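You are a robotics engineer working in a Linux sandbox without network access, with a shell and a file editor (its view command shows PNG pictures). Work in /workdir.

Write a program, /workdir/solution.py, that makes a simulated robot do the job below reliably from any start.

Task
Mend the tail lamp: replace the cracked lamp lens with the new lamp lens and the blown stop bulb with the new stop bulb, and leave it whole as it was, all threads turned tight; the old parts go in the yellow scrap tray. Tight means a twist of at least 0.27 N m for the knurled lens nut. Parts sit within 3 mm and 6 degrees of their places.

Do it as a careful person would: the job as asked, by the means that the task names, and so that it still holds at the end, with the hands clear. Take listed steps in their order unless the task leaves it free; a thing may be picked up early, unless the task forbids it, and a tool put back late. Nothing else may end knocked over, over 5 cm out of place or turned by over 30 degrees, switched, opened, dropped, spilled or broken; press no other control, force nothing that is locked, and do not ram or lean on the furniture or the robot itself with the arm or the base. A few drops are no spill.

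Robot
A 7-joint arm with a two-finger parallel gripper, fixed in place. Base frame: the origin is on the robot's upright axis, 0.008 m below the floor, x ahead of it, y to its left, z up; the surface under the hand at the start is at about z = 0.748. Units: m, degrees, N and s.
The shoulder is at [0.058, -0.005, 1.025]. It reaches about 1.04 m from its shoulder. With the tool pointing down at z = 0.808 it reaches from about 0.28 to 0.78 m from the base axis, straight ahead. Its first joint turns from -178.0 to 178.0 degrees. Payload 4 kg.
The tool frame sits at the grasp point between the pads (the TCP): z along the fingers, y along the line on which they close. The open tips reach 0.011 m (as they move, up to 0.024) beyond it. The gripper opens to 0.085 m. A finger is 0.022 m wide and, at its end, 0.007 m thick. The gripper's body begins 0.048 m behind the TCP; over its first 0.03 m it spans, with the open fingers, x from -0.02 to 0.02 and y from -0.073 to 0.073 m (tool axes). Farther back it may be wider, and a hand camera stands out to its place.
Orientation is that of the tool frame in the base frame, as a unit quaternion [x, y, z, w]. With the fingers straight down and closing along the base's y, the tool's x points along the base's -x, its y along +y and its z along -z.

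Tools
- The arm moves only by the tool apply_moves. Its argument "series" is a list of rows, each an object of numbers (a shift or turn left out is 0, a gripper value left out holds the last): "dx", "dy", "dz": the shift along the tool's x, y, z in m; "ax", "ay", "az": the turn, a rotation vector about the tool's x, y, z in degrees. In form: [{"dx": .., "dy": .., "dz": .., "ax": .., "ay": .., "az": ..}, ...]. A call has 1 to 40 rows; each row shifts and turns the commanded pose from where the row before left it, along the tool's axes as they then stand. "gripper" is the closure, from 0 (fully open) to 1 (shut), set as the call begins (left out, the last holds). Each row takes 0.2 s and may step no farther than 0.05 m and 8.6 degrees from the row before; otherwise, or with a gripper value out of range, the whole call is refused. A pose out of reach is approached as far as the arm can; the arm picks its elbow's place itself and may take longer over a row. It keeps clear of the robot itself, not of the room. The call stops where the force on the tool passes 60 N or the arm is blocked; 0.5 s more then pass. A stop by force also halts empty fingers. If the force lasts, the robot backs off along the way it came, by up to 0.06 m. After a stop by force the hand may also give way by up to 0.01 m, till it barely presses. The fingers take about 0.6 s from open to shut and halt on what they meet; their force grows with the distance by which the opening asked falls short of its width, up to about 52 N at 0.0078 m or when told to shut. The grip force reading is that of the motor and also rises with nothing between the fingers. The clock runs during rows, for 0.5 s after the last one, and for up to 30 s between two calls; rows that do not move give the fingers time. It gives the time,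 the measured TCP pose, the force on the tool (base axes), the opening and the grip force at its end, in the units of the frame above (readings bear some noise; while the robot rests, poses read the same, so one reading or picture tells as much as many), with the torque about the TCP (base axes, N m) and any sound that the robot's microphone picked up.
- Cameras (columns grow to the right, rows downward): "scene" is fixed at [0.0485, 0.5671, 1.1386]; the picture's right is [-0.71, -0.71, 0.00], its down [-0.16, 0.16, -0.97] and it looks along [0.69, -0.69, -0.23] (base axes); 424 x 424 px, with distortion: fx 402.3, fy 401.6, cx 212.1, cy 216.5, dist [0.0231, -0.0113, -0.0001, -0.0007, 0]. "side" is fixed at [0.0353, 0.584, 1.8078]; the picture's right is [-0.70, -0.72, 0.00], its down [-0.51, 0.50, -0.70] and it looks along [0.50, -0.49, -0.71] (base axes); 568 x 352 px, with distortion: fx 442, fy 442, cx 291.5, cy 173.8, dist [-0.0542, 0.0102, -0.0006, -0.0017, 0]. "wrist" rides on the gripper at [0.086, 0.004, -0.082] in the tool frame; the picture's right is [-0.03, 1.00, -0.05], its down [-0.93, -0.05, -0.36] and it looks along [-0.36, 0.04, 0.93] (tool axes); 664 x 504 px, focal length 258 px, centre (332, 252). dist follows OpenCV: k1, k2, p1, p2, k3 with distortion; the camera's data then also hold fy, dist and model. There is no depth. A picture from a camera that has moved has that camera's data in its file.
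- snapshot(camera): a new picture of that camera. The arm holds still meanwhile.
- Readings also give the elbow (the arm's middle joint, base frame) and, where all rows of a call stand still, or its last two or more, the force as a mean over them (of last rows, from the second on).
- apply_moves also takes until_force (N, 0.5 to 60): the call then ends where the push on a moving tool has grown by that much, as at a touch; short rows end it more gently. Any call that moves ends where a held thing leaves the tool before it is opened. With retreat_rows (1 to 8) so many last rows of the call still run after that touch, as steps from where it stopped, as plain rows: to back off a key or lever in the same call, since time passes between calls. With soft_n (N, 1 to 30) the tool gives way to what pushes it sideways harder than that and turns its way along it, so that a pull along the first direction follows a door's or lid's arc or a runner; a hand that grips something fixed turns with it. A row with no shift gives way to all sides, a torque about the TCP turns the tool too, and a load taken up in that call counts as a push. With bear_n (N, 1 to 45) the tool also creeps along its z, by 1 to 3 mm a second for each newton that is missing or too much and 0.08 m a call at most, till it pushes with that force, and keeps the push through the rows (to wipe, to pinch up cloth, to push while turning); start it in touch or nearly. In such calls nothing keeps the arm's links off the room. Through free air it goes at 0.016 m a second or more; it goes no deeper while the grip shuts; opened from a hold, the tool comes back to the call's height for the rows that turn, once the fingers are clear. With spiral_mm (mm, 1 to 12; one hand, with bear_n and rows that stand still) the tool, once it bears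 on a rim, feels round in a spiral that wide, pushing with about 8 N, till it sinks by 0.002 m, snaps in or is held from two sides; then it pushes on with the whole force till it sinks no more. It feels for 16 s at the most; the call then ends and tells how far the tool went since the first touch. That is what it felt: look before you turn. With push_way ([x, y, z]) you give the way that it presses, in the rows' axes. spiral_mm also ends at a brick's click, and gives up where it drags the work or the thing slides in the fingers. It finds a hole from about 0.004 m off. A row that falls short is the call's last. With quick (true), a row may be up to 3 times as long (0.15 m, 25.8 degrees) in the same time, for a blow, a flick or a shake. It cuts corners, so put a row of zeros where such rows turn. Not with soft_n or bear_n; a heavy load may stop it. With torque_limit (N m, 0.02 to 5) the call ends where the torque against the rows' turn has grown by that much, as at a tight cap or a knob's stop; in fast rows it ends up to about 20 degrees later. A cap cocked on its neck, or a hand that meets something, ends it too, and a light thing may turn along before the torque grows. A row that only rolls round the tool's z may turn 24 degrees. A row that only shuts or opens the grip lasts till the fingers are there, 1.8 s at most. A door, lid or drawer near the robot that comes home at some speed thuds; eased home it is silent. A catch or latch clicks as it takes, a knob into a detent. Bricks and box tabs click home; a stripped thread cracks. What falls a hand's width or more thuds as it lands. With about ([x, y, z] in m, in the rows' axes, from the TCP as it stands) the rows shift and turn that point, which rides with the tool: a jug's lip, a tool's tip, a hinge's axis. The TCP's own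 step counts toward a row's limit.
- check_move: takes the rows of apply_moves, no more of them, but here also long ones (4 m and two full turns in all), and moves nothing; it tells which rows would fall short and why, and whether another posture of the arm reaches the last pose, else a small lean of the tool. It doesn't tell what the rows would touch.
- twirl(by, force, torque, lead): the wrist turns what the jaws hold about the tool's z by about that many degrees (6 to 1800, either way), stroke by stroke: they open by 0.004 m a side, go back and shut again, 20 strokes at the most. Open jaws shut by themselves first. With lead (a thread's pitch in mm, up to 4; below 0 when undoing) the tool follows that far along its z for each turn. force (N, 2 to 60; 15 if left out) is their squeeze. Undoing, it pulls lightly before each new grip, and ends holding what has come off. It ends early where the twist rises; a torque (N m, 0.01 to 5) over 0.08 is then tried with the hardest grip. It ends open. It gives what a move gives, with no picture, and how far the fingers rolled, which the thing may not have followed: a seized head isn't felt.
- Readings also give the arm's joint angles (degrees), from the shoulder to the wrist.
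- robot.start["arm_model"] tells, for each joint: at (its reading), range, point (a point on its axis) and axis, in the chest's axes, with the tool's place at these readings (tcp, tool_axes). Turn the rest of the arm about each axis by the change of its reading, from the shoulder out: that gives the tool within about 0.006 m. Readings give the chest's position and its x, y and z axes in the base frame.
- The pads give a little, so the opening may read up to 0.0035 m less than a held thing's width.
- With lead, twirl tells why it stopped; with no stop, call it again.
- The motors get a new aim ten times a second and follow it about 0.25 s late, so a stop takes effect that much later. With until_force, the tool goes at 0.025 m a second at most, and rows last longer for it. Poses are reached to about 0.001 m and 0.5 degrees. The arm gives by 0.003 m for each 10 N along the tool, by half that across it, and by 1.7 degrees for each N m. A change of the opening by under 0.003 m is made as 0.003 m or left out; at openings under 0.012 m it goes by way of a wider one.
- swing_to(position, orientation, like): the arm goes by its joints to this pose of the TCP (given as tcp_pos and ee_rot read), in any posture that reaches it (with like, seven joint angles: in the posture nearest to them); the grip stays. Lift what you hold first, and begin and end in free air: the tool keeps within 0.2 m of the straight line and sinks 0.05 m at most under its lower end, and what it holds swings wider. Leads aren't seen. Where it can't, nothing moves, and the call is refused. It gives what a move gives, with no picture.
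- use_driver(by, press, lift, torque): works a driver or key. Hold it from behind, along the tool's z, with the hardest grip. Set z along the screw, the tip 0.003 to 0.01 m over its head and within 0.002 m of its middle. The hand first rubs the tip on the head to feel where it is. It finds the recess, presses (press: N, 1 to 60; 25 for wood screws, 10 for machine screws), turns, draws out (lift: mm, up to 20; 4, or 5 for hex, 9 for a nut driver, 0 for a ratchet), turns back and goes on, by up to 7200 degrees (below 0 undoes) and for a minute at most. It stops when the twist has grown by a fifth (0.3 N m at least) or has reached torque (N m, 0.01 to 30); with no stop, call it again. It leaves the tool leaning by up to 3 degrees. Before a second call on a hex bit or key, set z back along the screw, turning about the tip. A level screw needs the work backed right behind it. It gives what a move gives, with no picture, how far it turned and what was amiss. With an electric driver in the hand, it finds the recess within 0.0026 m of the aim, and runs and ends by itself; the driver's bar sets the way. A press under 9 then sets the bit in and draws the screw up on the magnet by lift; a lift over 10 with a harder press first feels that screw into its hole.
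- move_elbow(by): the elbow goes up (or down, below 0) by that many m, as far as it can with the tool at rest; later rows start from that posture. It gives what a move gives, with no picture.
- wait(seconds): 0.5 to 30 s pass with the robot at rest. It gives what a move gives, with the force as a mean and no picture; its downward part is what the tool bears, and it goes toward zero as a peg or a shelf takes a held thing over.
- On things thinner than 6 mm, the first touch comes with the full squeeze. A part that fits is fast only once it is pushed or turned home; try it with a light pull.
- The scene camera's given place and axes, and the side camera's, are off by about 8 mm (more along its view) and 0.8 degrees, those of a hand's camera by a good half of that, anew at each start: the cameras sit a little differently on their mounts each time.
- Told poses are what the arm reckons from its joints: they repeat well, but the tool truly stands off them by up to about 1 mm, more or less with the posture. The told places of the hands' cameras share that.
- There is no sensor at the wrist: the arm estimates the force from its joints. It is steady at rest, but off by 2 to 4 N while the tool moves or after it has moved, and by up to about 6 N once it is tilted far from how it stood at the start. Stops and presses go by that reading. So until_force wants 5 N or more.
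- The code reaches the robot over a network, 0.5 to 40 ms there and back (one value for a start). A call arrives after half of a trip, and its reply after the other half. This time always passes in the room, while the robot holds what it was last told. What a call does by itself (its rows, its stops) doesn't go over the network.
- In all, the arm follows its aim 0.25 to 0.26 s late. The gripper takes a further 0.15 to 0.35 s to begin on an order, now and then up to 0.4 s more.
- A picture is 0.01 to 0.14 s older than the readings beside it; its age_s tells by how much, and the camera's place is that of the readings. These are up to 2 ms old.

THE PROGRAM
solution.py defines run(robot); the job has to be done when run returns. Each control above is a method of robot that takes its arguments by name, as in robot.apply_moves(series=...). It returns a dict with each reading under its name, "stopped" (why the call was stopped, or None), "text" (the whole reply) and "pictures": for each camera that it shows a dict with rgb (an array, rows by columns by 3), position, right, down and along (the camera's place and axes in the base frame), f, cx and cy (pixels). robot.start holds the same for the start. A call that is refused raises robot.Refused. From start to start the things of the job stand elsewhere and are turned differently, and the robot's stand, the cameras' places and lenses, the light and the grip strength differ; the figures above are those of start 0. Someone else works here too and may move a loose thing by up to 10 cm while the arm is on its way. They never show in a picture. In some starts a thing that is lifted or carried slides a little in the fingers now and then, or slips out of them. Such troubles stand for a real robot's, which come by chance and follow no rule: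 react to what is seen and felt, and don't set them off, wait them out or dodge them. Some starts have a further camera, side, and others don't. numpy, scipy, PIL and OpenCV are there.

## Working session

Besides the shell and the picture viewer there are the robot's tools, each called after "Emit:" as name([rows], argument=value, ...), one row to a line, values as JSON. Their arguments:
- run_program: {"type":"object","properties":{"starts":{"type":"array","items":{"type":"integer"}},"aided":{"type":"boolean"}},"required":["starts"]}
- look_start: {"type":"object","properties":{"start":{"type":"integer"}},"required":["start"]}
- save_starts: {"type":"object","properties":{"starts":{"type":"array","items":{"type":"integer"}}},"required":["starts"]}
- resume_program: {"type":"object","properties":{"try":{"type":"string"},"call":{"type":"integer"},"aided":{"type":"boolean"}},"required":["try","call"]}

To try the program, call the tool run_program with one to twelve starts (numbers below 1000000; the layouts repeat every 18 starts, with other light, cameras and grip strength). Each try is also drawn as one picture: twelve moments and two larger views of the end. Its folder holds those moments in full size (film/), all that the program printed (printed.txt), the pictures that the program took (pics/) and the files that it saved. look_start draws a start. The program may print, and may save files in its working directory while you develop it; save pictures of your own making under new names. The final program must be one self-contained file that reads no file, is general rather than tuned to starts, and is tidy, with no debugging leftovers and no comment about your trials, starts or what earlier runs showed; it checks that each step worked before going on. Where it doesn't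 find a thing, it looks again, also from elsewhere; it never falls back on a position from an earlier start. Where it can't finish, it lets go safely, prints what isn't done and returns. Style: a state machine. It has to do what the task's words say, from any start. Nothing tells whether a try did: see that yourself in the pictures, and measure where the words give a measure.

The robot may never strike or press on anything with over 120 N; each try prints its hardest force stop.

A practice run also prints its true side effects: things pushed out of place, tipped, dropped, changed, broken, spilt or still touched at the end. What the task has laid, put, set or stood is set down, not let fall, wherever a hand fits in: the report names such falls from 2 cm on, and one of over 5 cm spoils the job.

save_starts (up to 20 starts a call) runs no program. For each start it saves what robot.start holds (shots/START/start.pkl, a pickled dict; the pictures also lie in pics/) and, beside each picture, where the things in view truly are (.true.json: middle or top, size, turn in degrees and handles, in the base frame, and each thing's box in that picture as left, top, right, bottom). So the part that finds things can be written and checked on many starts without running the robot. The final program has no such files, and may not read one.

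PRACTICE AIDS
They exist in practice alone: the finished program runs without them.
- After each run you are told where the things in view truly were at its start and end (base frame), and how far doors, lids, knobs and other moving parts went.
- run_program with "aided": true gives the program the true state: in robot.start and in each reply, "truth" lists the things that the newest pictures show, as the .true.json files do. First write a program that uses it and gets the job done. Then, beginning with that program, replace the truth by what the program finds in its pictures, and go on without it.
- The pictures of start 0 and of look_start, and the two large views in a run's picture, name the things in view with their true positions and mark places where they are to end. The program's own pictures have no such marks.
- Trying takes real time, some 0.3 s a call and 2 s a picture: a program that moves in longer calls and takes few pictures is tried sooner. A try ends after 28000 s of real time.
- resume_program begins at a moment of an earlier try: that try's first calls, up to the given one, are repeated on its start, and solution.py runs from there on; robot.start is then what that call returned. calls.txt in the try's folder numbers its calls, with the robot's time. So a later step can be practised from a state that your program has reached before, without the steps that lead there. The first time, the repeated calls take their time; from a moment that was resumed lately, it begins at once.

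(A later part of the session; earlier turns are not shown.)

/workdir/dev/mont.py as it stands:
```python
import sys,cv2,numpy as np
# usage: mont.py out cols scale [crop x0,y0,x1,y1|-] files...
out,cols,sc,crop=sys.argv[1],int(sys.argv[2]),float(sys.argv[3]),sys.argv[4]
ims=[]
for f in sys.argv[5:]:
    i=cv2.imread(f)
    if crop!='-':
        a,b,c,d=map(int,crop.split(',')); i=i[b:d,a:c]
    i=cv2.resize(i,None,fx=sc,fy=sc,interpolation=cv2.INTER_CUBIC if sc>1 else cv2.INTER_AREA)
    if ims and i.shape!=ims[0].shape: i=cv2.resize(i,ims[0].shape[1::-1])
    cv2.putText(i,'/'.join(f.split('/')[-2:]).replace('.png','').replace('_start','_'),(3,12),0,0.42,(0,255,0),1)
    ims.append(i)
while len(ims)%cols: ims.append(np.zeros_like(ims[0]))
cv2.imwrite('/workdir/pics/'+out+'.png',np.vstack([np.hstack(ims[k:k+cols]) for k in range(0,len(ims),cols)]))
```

View /workdir/runs/039_start2012/film.png

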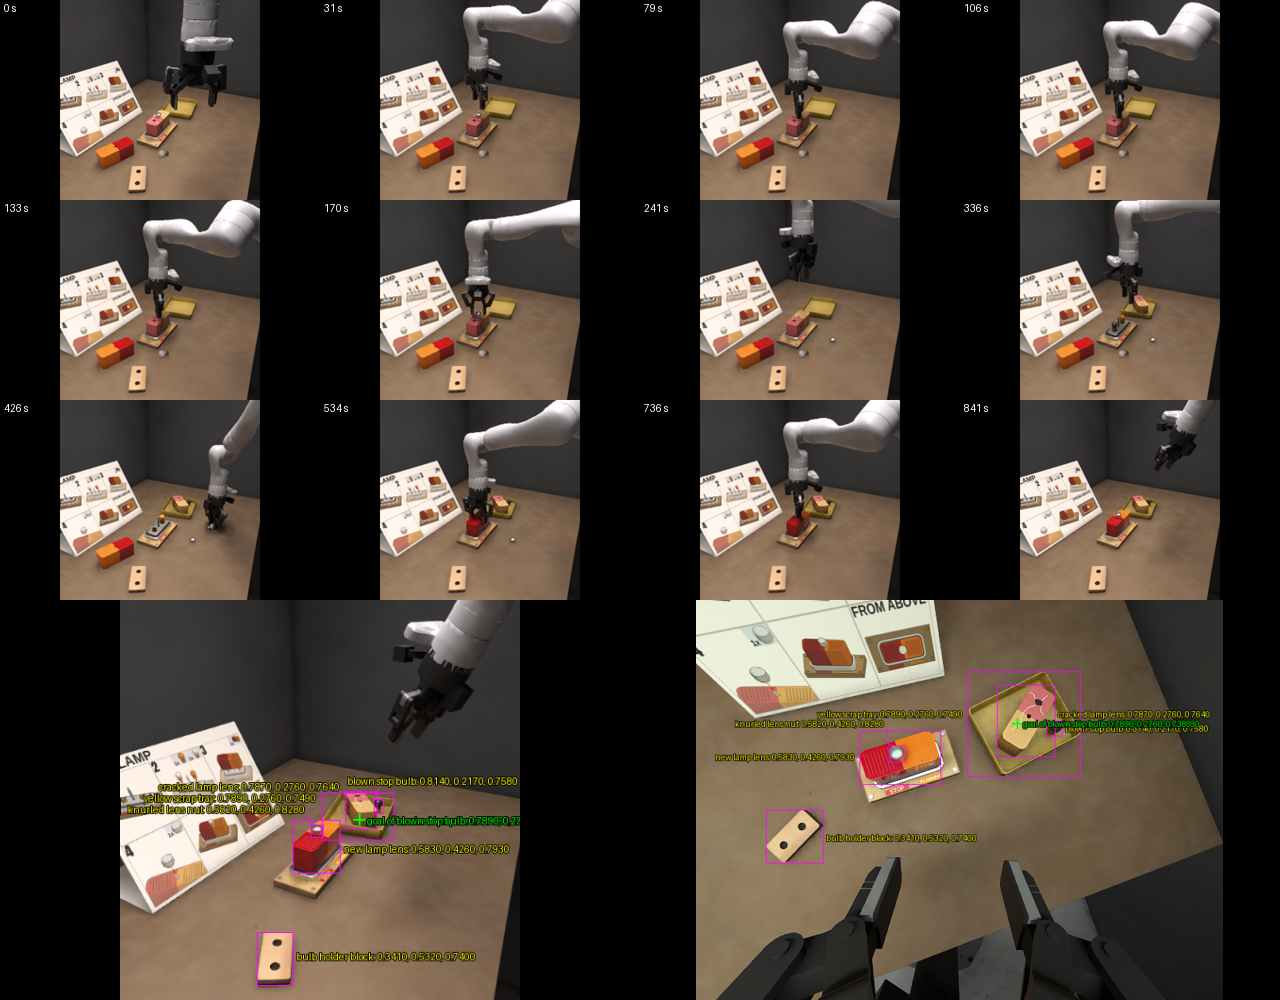

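Emit:
run_program(starts=[2023,2024,2025,2026,2027,2028,2029,2030,2031,2032,2033,2034])

```text
start 2023: the program ran to its end; ended at 739 s after 444 calls; force stops 0; side effects: none; picture: runs/040_start2023/film.png
truly, at the start (base frame, m): new lamp lens middle [0.753, -0.134, 0.762], turned 71.0 degrees; new stop bulb middle [0.555, -0.321, 0.747], turned -147.0 degrees; knurled lens nut middle [0.642, -0.246, 0.831], turned -97.0 degrees; cracked lamp lens middle [0.642, -0.246, 0.796], turned -97.0 degrees; yellow scrap tray top [0.639, -0.496, 0.74], turned -102.0 degrees; bulb holder block middle [0.569, -0.001, 0.743], turned -56.0 degrees
truly, at the end (base frame, m): new lamp lens middle [0.642, -0.246, 0.796], turned -97.0 degrees; new stop bulb middle [0.646, -0.211, 0.796], turned 46.0 degrees; knurled lens nut middle [0.642, -0.246, 0.831], turned -46.0 degrees; cracked lamp lens middle [0.614, -0.477, 0.767], turned -102.0 degrees; blown stop bulb middle [0.698, -0.469, 0.76], turned 161.0 degrees; yellow scrap tray top [0.64, -0.496, 0.74], turned -102.0 degrees; yellow scrap tray middle [0.64, -0.496, 0.752], turned -102.0 degrees; bulb holder block middle [0.569, -0.001, 0.743], turned -56.0 degrees

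start 2024: the program ran to its end; ended at 706 s after 402 calls; force stops 0; side effects: none; picture: runs/040_start2024/film.png
truly, at the start (base frame, m): new lamp lens middle [0.52, 0.25, 0.763], turned -91.0 degrees; new stop bulb middle [0.519, 0.554, 0.748], turned 116.0 degrees; knurled lens nut middle [0.603, 0.376, 0.833], turned -43.0 degrees; cracked lamp lens middle [0.603, 0.376, 0.797], turned -43.0 degrees; yellow scrap tray top [0.797, 0.211, 0.741], turned -45.0 degrees
truly, at the end (base frame, m): new lamp lens middle [0.603, 0.375, 0.797], turned -44.0 degrees; new stop bulb middle [0.577, 0.4, 0.797], turned 105.0 degrees; knurled lens nut middle [0.603, 0.376, 0.833], turned -16.0 degrees; cracked lamp lens middle [0.796, 0.213, 0.767], turned 165.0 degrees; blown stop bulb middle [0.802, 0.149, 0.761], turned -119.0 degrees; yellow scrap tray top [0.797, 0.211, 0.741], turned -45.0 degrees; bulb holder block middle [0.456, 0.486, 0.743], turned 7.0 degrees; yellow scrap tray middle [0.797, 0.211, 0.752], turned -45.0 degrees; leaflet middle [0.696, 0.588, 0.867], turned -45.0 degrees

start 2025: the program ran to its end; ended at 677 s after 375 calls; force stops 0; side effects: none; picture: runs/040_start2025/film.png
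truly, at the start (base frame, m): new lamp lens middle [0.656, 0.369, 0.761], turned 42.0 degrees; new stop bulb middle [0.556, -0.018, 0.746], turned -166.0 degrees; knurled lens nut middle [0.7, -0.003, 0.828], turned -83.0 degrees; cracked lamp lens middle [0.7, -0.003, 0.793], turned -83.0 degrees; yellow scrap tray top [0.764, -0.287, 0.739], turned -76.0 degrees; yellow scrap tray middle [0.764, -0.287, 0.75], turned -76.0 degrees
truly, at the end (base frame, m): new lamp lens middle [0.699, -0.003, 0.793], turned -83.0 degrees; new stop bulb middle [0.696, 0.031, 0.794], turned 64.0 degrees; knurled lens nut middle [0.7, -0.003, 0.828], turned 38.0 degrees; cracked lamp lens middle [0.73, -0.276, 0.765], turned 104.0 degrees; blown stop bulb middle [0.782, -0.22, 0.758], turned -161.0 degrees; yellow scrap tray top [0.764, -0.287, 0.739], turned -76.0 degrees; yellow scrap tray middle [0.764, -0.287, 0.75], turned -76.0 degrees; leaflet middle [0.934, 0.02, 0.877], turned -83.0 degrees; bulb holder block middle [0.677, 0.224, 0.741], turned -52.0 degrees
unscrew_nut: it slipped out of the fingers
fetch_nut: the arm was stopped: stopped in row 1: the held thing left the tool; the commanded pose is now the measured one

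start 2026: the program ran to its end; ended at 689 s after 402 calls; force stops 0; side effects: none; picture: runs/040_start2026/film.png
truly, at the start (base frame, m): new lamp lens middle [0.738, -0.014, 0.769], turned 78.0 degrees; new stop bulb middle [0.692, -0.114, 0.754], turned 82.0 degrees; knurled lens nut middle [0.641, -0.223, 0.835], turned -98.0 degrees; cracked lamp lens middle [0.641, -0.223, 0.801], turned -98.0 degrees; yellow scrap tray top [0.623, -0.487, 0.748], turned -83.0 degrees; bulb holder block middle [0.629, 0.052, 0.75], turned -142.0 degrees
truly, at the end (base frame, m): new lamp lens middle [0.642, -0.223, 0.801], turned -98.0 degrees; new stop bulb middle [0.646, -0.19, 0.801], turned 47.0 degrees; knurled lens nut middle [0.641, -0.223, 0.835], turned -52.0 degrees; cracked lamp lens middle [0.592, -0.475, 0.773], turned 97.0 degrees; blown stop bulb middle [0.652, -0.42, 0.767], turned 179.0 degrees; yellow scrap tray top [0.623, -0.487, 0.748], turned -83.0 degrees; yellow scrap tray middle [0.623, -0.487, 0.76], turned -83.0 degrees

start 2027: the program ran to its end; ended at 687 s after 412 calls; force stops 0; side effects: none; picture: runs/040_start2027/film.png
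truly, at the start (base frame, m): new lamp lens middle [0.399, 0.265, 0.756], turned -82.0 degrees; new stop bulb middle [0.536, 0.536, 0.741], turned 85.0 degrees; knurled lens nut middle [0.614, 0.326, 0.824], turned -54.0 degrees; cracked lamp lens middle [0.614, 0.326, 0.789], turned -54.0 degrees; yellow scrap tray top [0.799, 0.136, 0.734], turned -71.0 degrees; bulb holder block middle [0.429, 0.463, 0.736], turned -68.0 degrees
truly, at the end (base frame, m): new lamp lens middle [0.613, 0.326, 0.789], turned -54.0 degrees; new stop bulb middle [0.594, 0.354, 0.789], turned 96.0 degrees; knurled lens nut middle [0.614, 0.326, 0.824], turned 124.0 degrees; cracked lamp lens middle [0.771, 0.126, 0.76], turned -71.0 degrees; blown stop bulb middle [0.858, 0.138, 0.754], turned 175.0 degrees; yellow scrap tray top [0.799, 0.136, 0.734], turned -71.0 degrees; yellow scrap tray middle [0.799, 0.136, 0.745], turned -71.0 degrees; bulb holder block middle [0.429, 0.463, 0.736], turned -68.0 degrees; leaflet middle [0.736, 0.518, 0.861], turned -60.0 degrees

start 2028: the program ran to its end; ended at 697 s after 382 calls; force stops 0; side effects: none; picture: runs/040_start2028/film.png
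truly, at the start (base frame, m): new lamp lens middle [0.756, -0.009, 0.772], turned 83.0 degrees; new stop bulb middle [0.511, 0.032, 0.757], turned 35.0 degrees; knurled lens nut middle [0.666, -0.137, 0.839], turned -85.0 degrees; cracked lamp lens middle [0.666, -0.137, 0.804], turned -85.0 degrees; yellow scrap tray top [0.725, -0.395, 0.75], turned -86.0 degrees; bulb holder block middle [0.56, 0.106, 0.752], turned -134.0 degrees; yellow scrap tray middle [0.725, -0.395, 0.762], turned -86.0 degrees
truly, at the end (base frame, m): new lamp lens middle [0.665, -0.137, 0.804], turned -85.0 degrees; new stop bulb middle [0.663, -0.103, 0.804], turned 45.0 degrees; knurled lens nut middle [0.666, -0.137, 0.839], turned 116.0 degrees; cracked lamp lens middle [0.725, -0.381, 0.776], turned 154.0 degrees; blown stop bulb middle [0.686, -0.431, 0.77], turned 69.0 degrees; yellow scrap tray top [0.727, -0.396, 0.75], turned -86.0 degrees; yellow scrap tray middle [0.727, -0.396, 0.762], turned -86.0 degrees; bulb holder block middle [0.56, 0.106, 0.752], turned -134.0 degrees; leaflet middle [0.929, -0.159, 0.875], turned -89.0 degrees
fetch_lens: it slipped out of the fingers

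start 2029: the program ran to its end; ended at 775 s after 458 calls; force stops 0; side effects: none; picture: runs/040_start2029/film.png
truly, at the start (base frame, m): new lamp lens middle [0.608, -0.44, 0.773], turned -68.0 degrees; new stop bulb middle [0.484, -0.39, 0.758], turned -129.0 degrees; knurled lens nut middle [0.496, -0.534, 0.84], turned -123.0 degrees; cracked lamp lens middle [0.496, -0.534, 0.806], turned -123.0 degrees; yellow scrap tray top [0.375, -0.761, 0.752], turned -128.0 degrees
truly, at the end (base frame, m): new lamp lens middle [0.496, -0.535, 0.806], turned -123.0 degrees; new stop bulb middle [0.515, -0.506, 0.806], turned 26.0 degrees; knurled lens nut middle [0.496, -0.534, 0.84], turned -68.0 degrees; cracked lamp lens middle [0.38, -0.761, 0.777], turned -98.0 degrees; blown stop bulb middle [0.314, -0.766, 0.762], turned 151.0 degrees; yellow scrap tray top [0.376, -0.764, 0.752], turned -128.0 degrees; yellow scrap tray middle [0.376, -0.764, 0.762], turned -128.0 degrees
fetch_nut: the fingers closed to 0.0172 m on a thing 0.0235 m wide

start 2030: the program ran to its end; ended at 710 s after 386 calls; force stops 0; side effects: none; picture: runs/040_start2030/film.png
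truly, at the start (base frame, m): new lamp lens middle [0.46, 0.601, 0.76], turned 120.0 degrees; new stop bulb middle [0.442, 0.427, 0.744], turned -133.0 degrees; knurled lens nut middle [0.582, 0.426, 0.828], turned -38.0 degrees; cracked lamp lens middle [0.582, 0.426, 0.793], turned -38.0 degrees; yellow scrap tray top [0.789, 0.276, 0.738], turned -28.0 degrees
truly, at the end (base frame, m): new lamp lens middle [0.583, 0.427, 0.793], turned -38.0 degrees; new stop bulb middle [0.555, 0.448, 0.793], turned 115.0 degrees; knurled lens nut middle [0.582, 0.426, 0.828], turned 69.0 degrees; cracked lamp lens middle [0.788, 0.279, 0.764], turned -178.0 degrees; blown stop bulb middle [0.813, 0.217, 0.758], turned 84.0 degrees; yellow scrap tray top [0.789, 0.276, 0.738], turned -28.0 degrees; yellow scrap tray middle [0.789, 0.276, 0.749], turned -28.0 degrees; bulb holder block middle [0.341, 0.532, 0.74], turned -9.0 degrees
fetch_lens: the new lens is no longer where it was

start 2031: the program ran to its end; ended at 618 s after 350 calls; force stops 0; side effects: none; picture: runs/040_start2031/film.png
truly, at the start (base frame, m): new lamp lens middle [0.728, 0.375, 0.758], turned 139.0 degrees; new stop bulb middle [0.693, 0.233, 0.743], turned 58.0 degrees; knurled lens nut middle [0.666, 0.02, 0.827], turned -80.0 degrees; cracked lamp lens middle [0.666, 0.02, 0.791], turned -80.0 degrees; yellow scrap tray top [0.75, -0.214, 0.737], turned -81.0 degrees; yellow scrap tray middle [0.75, -0.214, 0.748], turned -81.0 degrees
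truly, at the end (base frame, m): new lamp lens middle [0.666, 0.021, 0.791], turned -80.0 degrees; new stop bulb middle [0.66, 0.055, 0.792], turned 64.0 degrees; knurled lens nut middle [0.666, 0.02, 0.827], turned -26.0 degrees; cracked lamp lens middle [0.747, -0.198, 0.762], turned 129.0 degrees; blown stop bulb middle [0.714, -0.28, 0.756], turned 169.0 degrees; yellow scrap tray top [0.75, -0.214, 0.737], turned -81.0 degrees; yellow scrap tray middle [0.75, -0.214, 0.748], turned -81.0 degrees; bulb holder block middle [0.561, 0.18, 0.739], turned -108.0 degrees

start 2032: the program ran to its end; ended at 708 s after 411 calls; force stops 0; side effects: none; picture: runs/040_start2032/film.png
truly, at the start (base frame, m): new lamp lens middle [0.007, 0.795, 0.774], turned 63.0 degrees; new stop bulb middle [0.21, 0.674, 0.759], turned 20.0 degrees; knurled lens nut middle [0.317, 0.597, 0.84], turned -30.0 degrees; cracked lamp lens middle [0.317, 0.597, 0.806], turned -30.0 degrees; yellow scrap tray top [0.557, 0.477, 0.752], turned -34.0 degrees; bulb holder block middle [0.087, 0.623, 0.755], turned -152.0 degrees
truly, at the end (base frame, m): new lamp lens middle [0.317, 0.596, 0.806], turned -30.0 degrees; new stop bulb middle [0.287, 0.614, 0.806], turned 134.0 degrees; knurled lens nut middle [0.317, 0.597, 0.84], turned 32.0 degrees; cracked lamp lens middle [0.518, 0.502, 0.777], turned -124.0 degrees; blown stop bulb middle [0.569, 0.415, 0.771], turned -154.0 degrees; yellow scrap tray top [0.557, 0.477, 0.752], turned -34.0 degrees; yellow scrap tray middle [0.557, 0.477, 0.762], turned -34.0 degrees; bulb holder block middle [0.087, 0.623, 0.755], turned -152.0 degrees

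start 2033: the program ran to its end; ended at 704 s after 412 calls; force stops 0; side effects: none; picture: runs/040_start2033/film.png
truly, at the start (base frame, m): new lamp lens middle [0.66, 0.406, 0.758], turned -59.0 degrees; new stop bulb middle [0.524, 0.351, 0.743], turned -38.0 degrees; knurled lens nut middle [0.652, 0.271, 0.826], turned -59.0 degrees; cracked lamp lens middle [0.652, 0.271, 0.791], turned -59.0 degrees; yellow scrap tray top [0.797, 0.061, 0.736], turned -75.0 degrees; bulb holder block middle [0.441, 0.432, 0.738], turned -52.0 degrees
truly, at the end (base frame, m): new lamp lens middle [0.653, 0.271, 0.791], turned -59.0 degrees; new stop bulb middle [0.634, 0.301, 0.791], turned 95.0 degrees; knurled lens nut middle [0.652, 0.271, 0.826], turned -44.0 degrees; cracked lamp lens middle [0.781, 0.058, 0.762], turned 105.0 degrees; blown stop bulb middle [0.833, 0.134, 0.756], turned -165.0 degrees; yellow scrap tray top [0.798, 0.062, 0.736], turned -76.0 degrees; yellow scrap tray middle [0.798, 0.062, 0.748], turned -76.0 degrees; bulb holder block middle [0.441, 0.432, 0.738], turned -52.0 degrees

start 2034: the program ran to its end; ended at 602 s after 329 calls; force stops 0; side effects: none; picture: runs/040_start2034/film.png
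truly, at the start (base frame, m): new lamp lens middle [0.73, 0.198, 0.773], turned 142.0 degrees; new stop bulb middle [0.535, 0.0, 0.759], turned -139.0 degrees; knurled lens nut middle [0.713, -0.002, 0.84], turned -76.0 degrees; cracked lamp lens middle [0.713, -0.002, 0.806], turned -76.0 degrees; yellow scrap tray top [0.796, -0.263, 0.753], turned -80.0 degrees
truly, at the end (base frame, m): new lamp lens middle [0.713, -0.002, 0.806], turned -76.0 degrees; new stop bulb middle [0.705, 0.031, 0.806], turned 64.0 degrees; knurled lens nut middle [0.713, -0.002, 0.84], turned 118.0 degrees; cracked lamp lens middle [0.792, -0.242, 0.778], turned 130.0 degrees; blown stop bulb middle [0.764, -0.292, 0.772], turned -156.0 degrees; yellow scrap tray top [0.796, -0.263, 0.753], turned -80.0 degrees; yellow scrap tray middle [0.796, -0.263, 0.764], turned -80.0 degrees
```

```bash
cd /workdir && ls runs/040_start2029/pics/*.png | xargs -n1 basename | tail -20 | tr '\n' ' '; echo; ls runs/039_start2012/pics/*.png | xargs -n1 basename | tail -20 | tr '\n' ' '; echo; ls runs/040_start2025/pics/*_wrist.png | xargs -n1 basename | head -24 | tr '\n' ' '; echo; grep -l "fingers closed to" runs/0[123]*_start*/log.txt | while read f; do echo $f $(grep -h "EXC.*fingers closed" $f | head -1 | cut -c1-120); done
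```

```text
328_wrist.png 330_wrist.png 333_wrist.png 337_wrist.png 341_wrist.png 346_wrist.png 361_wrist.png 365_wrist.png 369_wrist.png 373_wrist.png 378_wrist.png 383_wrist.png 387_wrist.png 391_wrist.png 396_wrist.png 402_wrist.png 406_wrist.png 496_wrist.png 499_wrist.png 501_wrist.png 
342_wrist.png 344_wrist.png 347_wrist.png 351_wrist.png 356_wrist.png 362_wrist.png 370_wrist.png 374_wrist.png 378_wrist.png 382_wrist.png 387_wrist.png 392_wrist.png 396_wrist.png 400_wrist.png 405_wrist.png 409_wrist.png 414_wrist.png 536_wrist.png 538_wrist.png 540_wrist.png 
000_wrist.png 004_wrist.png 006_wrist.png 008_wrist.png 011_wrist.png 014_wrist.png 017_wrist.png 021_wrist.png 026_wrist.png 032_wrist.png 113_wrist.png 116_wrist.png 118_wrist.png 135_wrist.png 160_wrist.png 167_wrist.png 170_wrist.png 172_wrist.png 175_wrist.png 190_wrist.png 198_wrist.png 203_wrist.png 207_wrist.png 212_wrist.png 
runs/024_start57/log.txt 442.9 #268 EXC fetch_lens Setback('the fingers closed to 0.0532 m on a thing 0.0504 m wide')
runs/025_start61/log.txt 437.2 #211 EXC lift_old_lens Setback('the fingers closed to 0.0468 m on a thing 0.0525 m wide')
runs/025_start62/log.txt 574.2 #329 EXC fetch_lens Setback('the fingers closed to 0.0476 m on a thing 0.0538 m wide')
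runs/026_start58/log.txt 71.0 #40 EXC unscrew_nut Setback('the fingers closed to 0.0000 m on a thing 0.0240 m wide')
runs/026_start61/log.txt 74.0 #44 EXC unscrew_nut Setback('the fingers closed to 0.0000 m on a thing 0.0242 m wide')
runs/026_start63/log.txt 1468.1 #728 EXC check_scrap Setback('the fingers closed to 0.0460 m on a thing 0.0521 m wide')
runs/027_start69/log.txt 425.8 #240 EXC fetch_lens Setback('the fingers closed to 0.0585 m on a thing 0.0525 m wide')xargs: basename: terminated by signal 13
```

```bash
cd /workdir && A=runs/040_start2029/pics; B=runs/039_start2012/pics; C=runs/040_start2025/pics; python3 dev/mont.py chk 3 0.62 - $A/337_wrist.png $A/346_wrist.png $A/365_wrist.png $B/351_wrist.png $B/362_wrist.png $B/374_wrist.png $C/026_wrist.png $C/113_wrist.png $C/116_wrist.png; sed -n 88,112p runs/040_start2025/calls.txt | tr '\n' ';'
```

```text
88 179.3 s apply_moves;89 181.4 s apply_moves;90 183.3 s move_elbow;91 183.3 s snapshot;92 186.2 s apply_moves;93 186.2 s snapshot;94 189.2 s apply_moves;95 189.2 s snapshot;96 204.0 s apply_moves;97 205.9 s apply_moves;98 206.7 s apply_moves;99 208.4 s apply_moves;100 209.1 s apply_moves;101 210.4 s apply_moves;102 215.1 s apply_moves;103 216.0 s apply_moves;104 216.8 s apply_moves;105 218.3 s apply_moves;106 219.2 s apply_moves;107 223.2 s apply_moves;108 224.8 s move_elbow;109 225.5 s apply_moves;110 225.6 s snapshot;111 226.9 s apply_moves;112 227.8 s apply_moves;
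```

View /workdir/pics/chk.png

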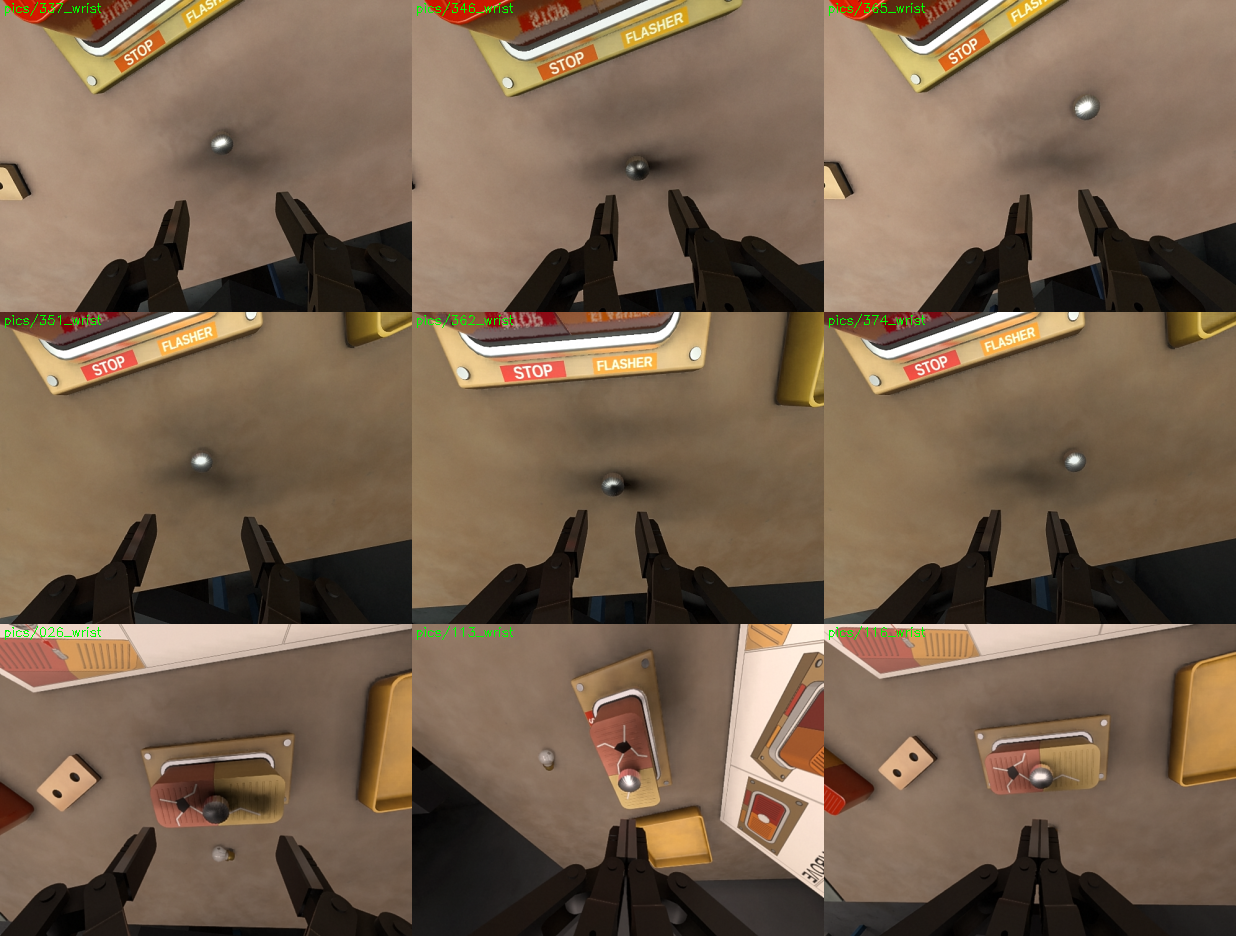

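```bash
cd /workdir && cmp solution.py runs/040_start2034/solution.py && cmp solution.py runs/039_start2012/solution.py && echo same; grep -nE "open\(|pickle|truth|imwrite|TODO|debug|trial|print\(" solution.py; awk 'length>120' solution.py | wc -l; python3 -m pyflakes solution.py 2>&1 | head; sed -n 1,28p solution.py; grep -c "Not done" runs/039_start*/printed.txt runs/040_start*/printed.txt | grep -v ":0"; python3 dev/mont.py chk 4 0.6 700,620,1220,900 $(for s in 2023 2024 2025 2026 2027 2028 2029 2030 2031 2032 2033 2034; do echo runs/040_start$s/film.png; done)
```

```text
same
1262:                print(f"Not done: the {name} is not {goal}.")
1266:        print(f"{state.__name__}: {trouble}")
0
python3.13: No module named pyflakes
"""Mend the tail lamp: new stop bulb, new lens, nut tight, old parts in the scrap tray.

Things are found by fitting their outlines to the edges in the hand camera's pictures. The fit of
the lamp, seen from several sides, also corrects the camera's mount and gives the table's height and
the size of the parts. The job itself is a state machine (class Job); every state checks its result.
Units are metres, degrees and newtons.
"""
import itertools
from collections import Counter, namedtuple
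from functools import cache, cached_property

import cv2
import numpy as np
from scipy import ndimage
from scipy.spatial import ConvexHull
from scipy.spatial.transform import Rotation

# ---------------------------------------------------------------------------------------- geometry

X, Y, Z = np.eye(3)


def norm(v):
    return np.linalg.norm(v, axis=-1)


def unit(v):
    return v / np.maximum(norm(v), 1e-12)[..., None]
```

View /workdir/pics/chk.png

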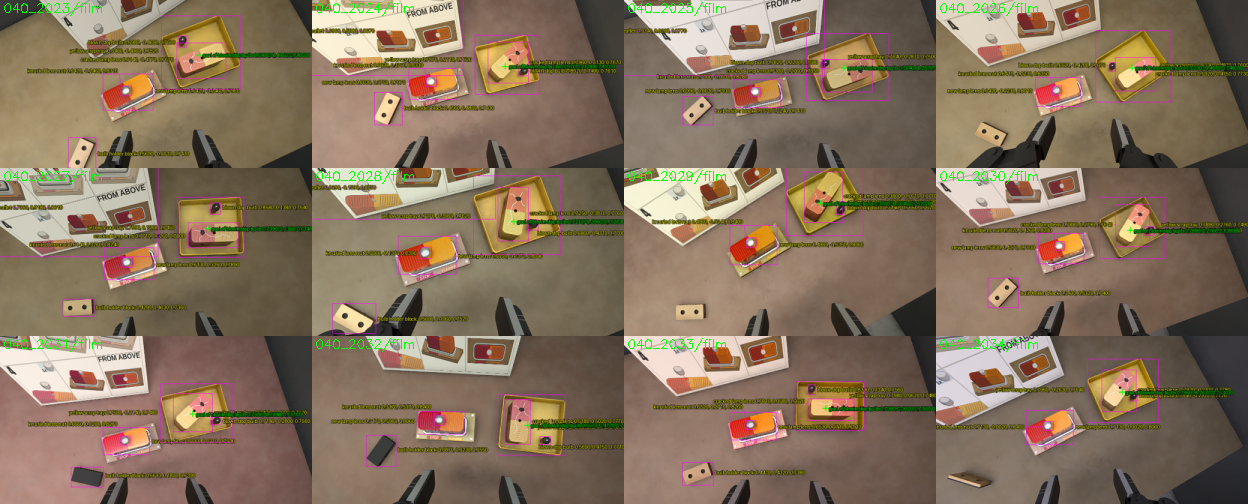

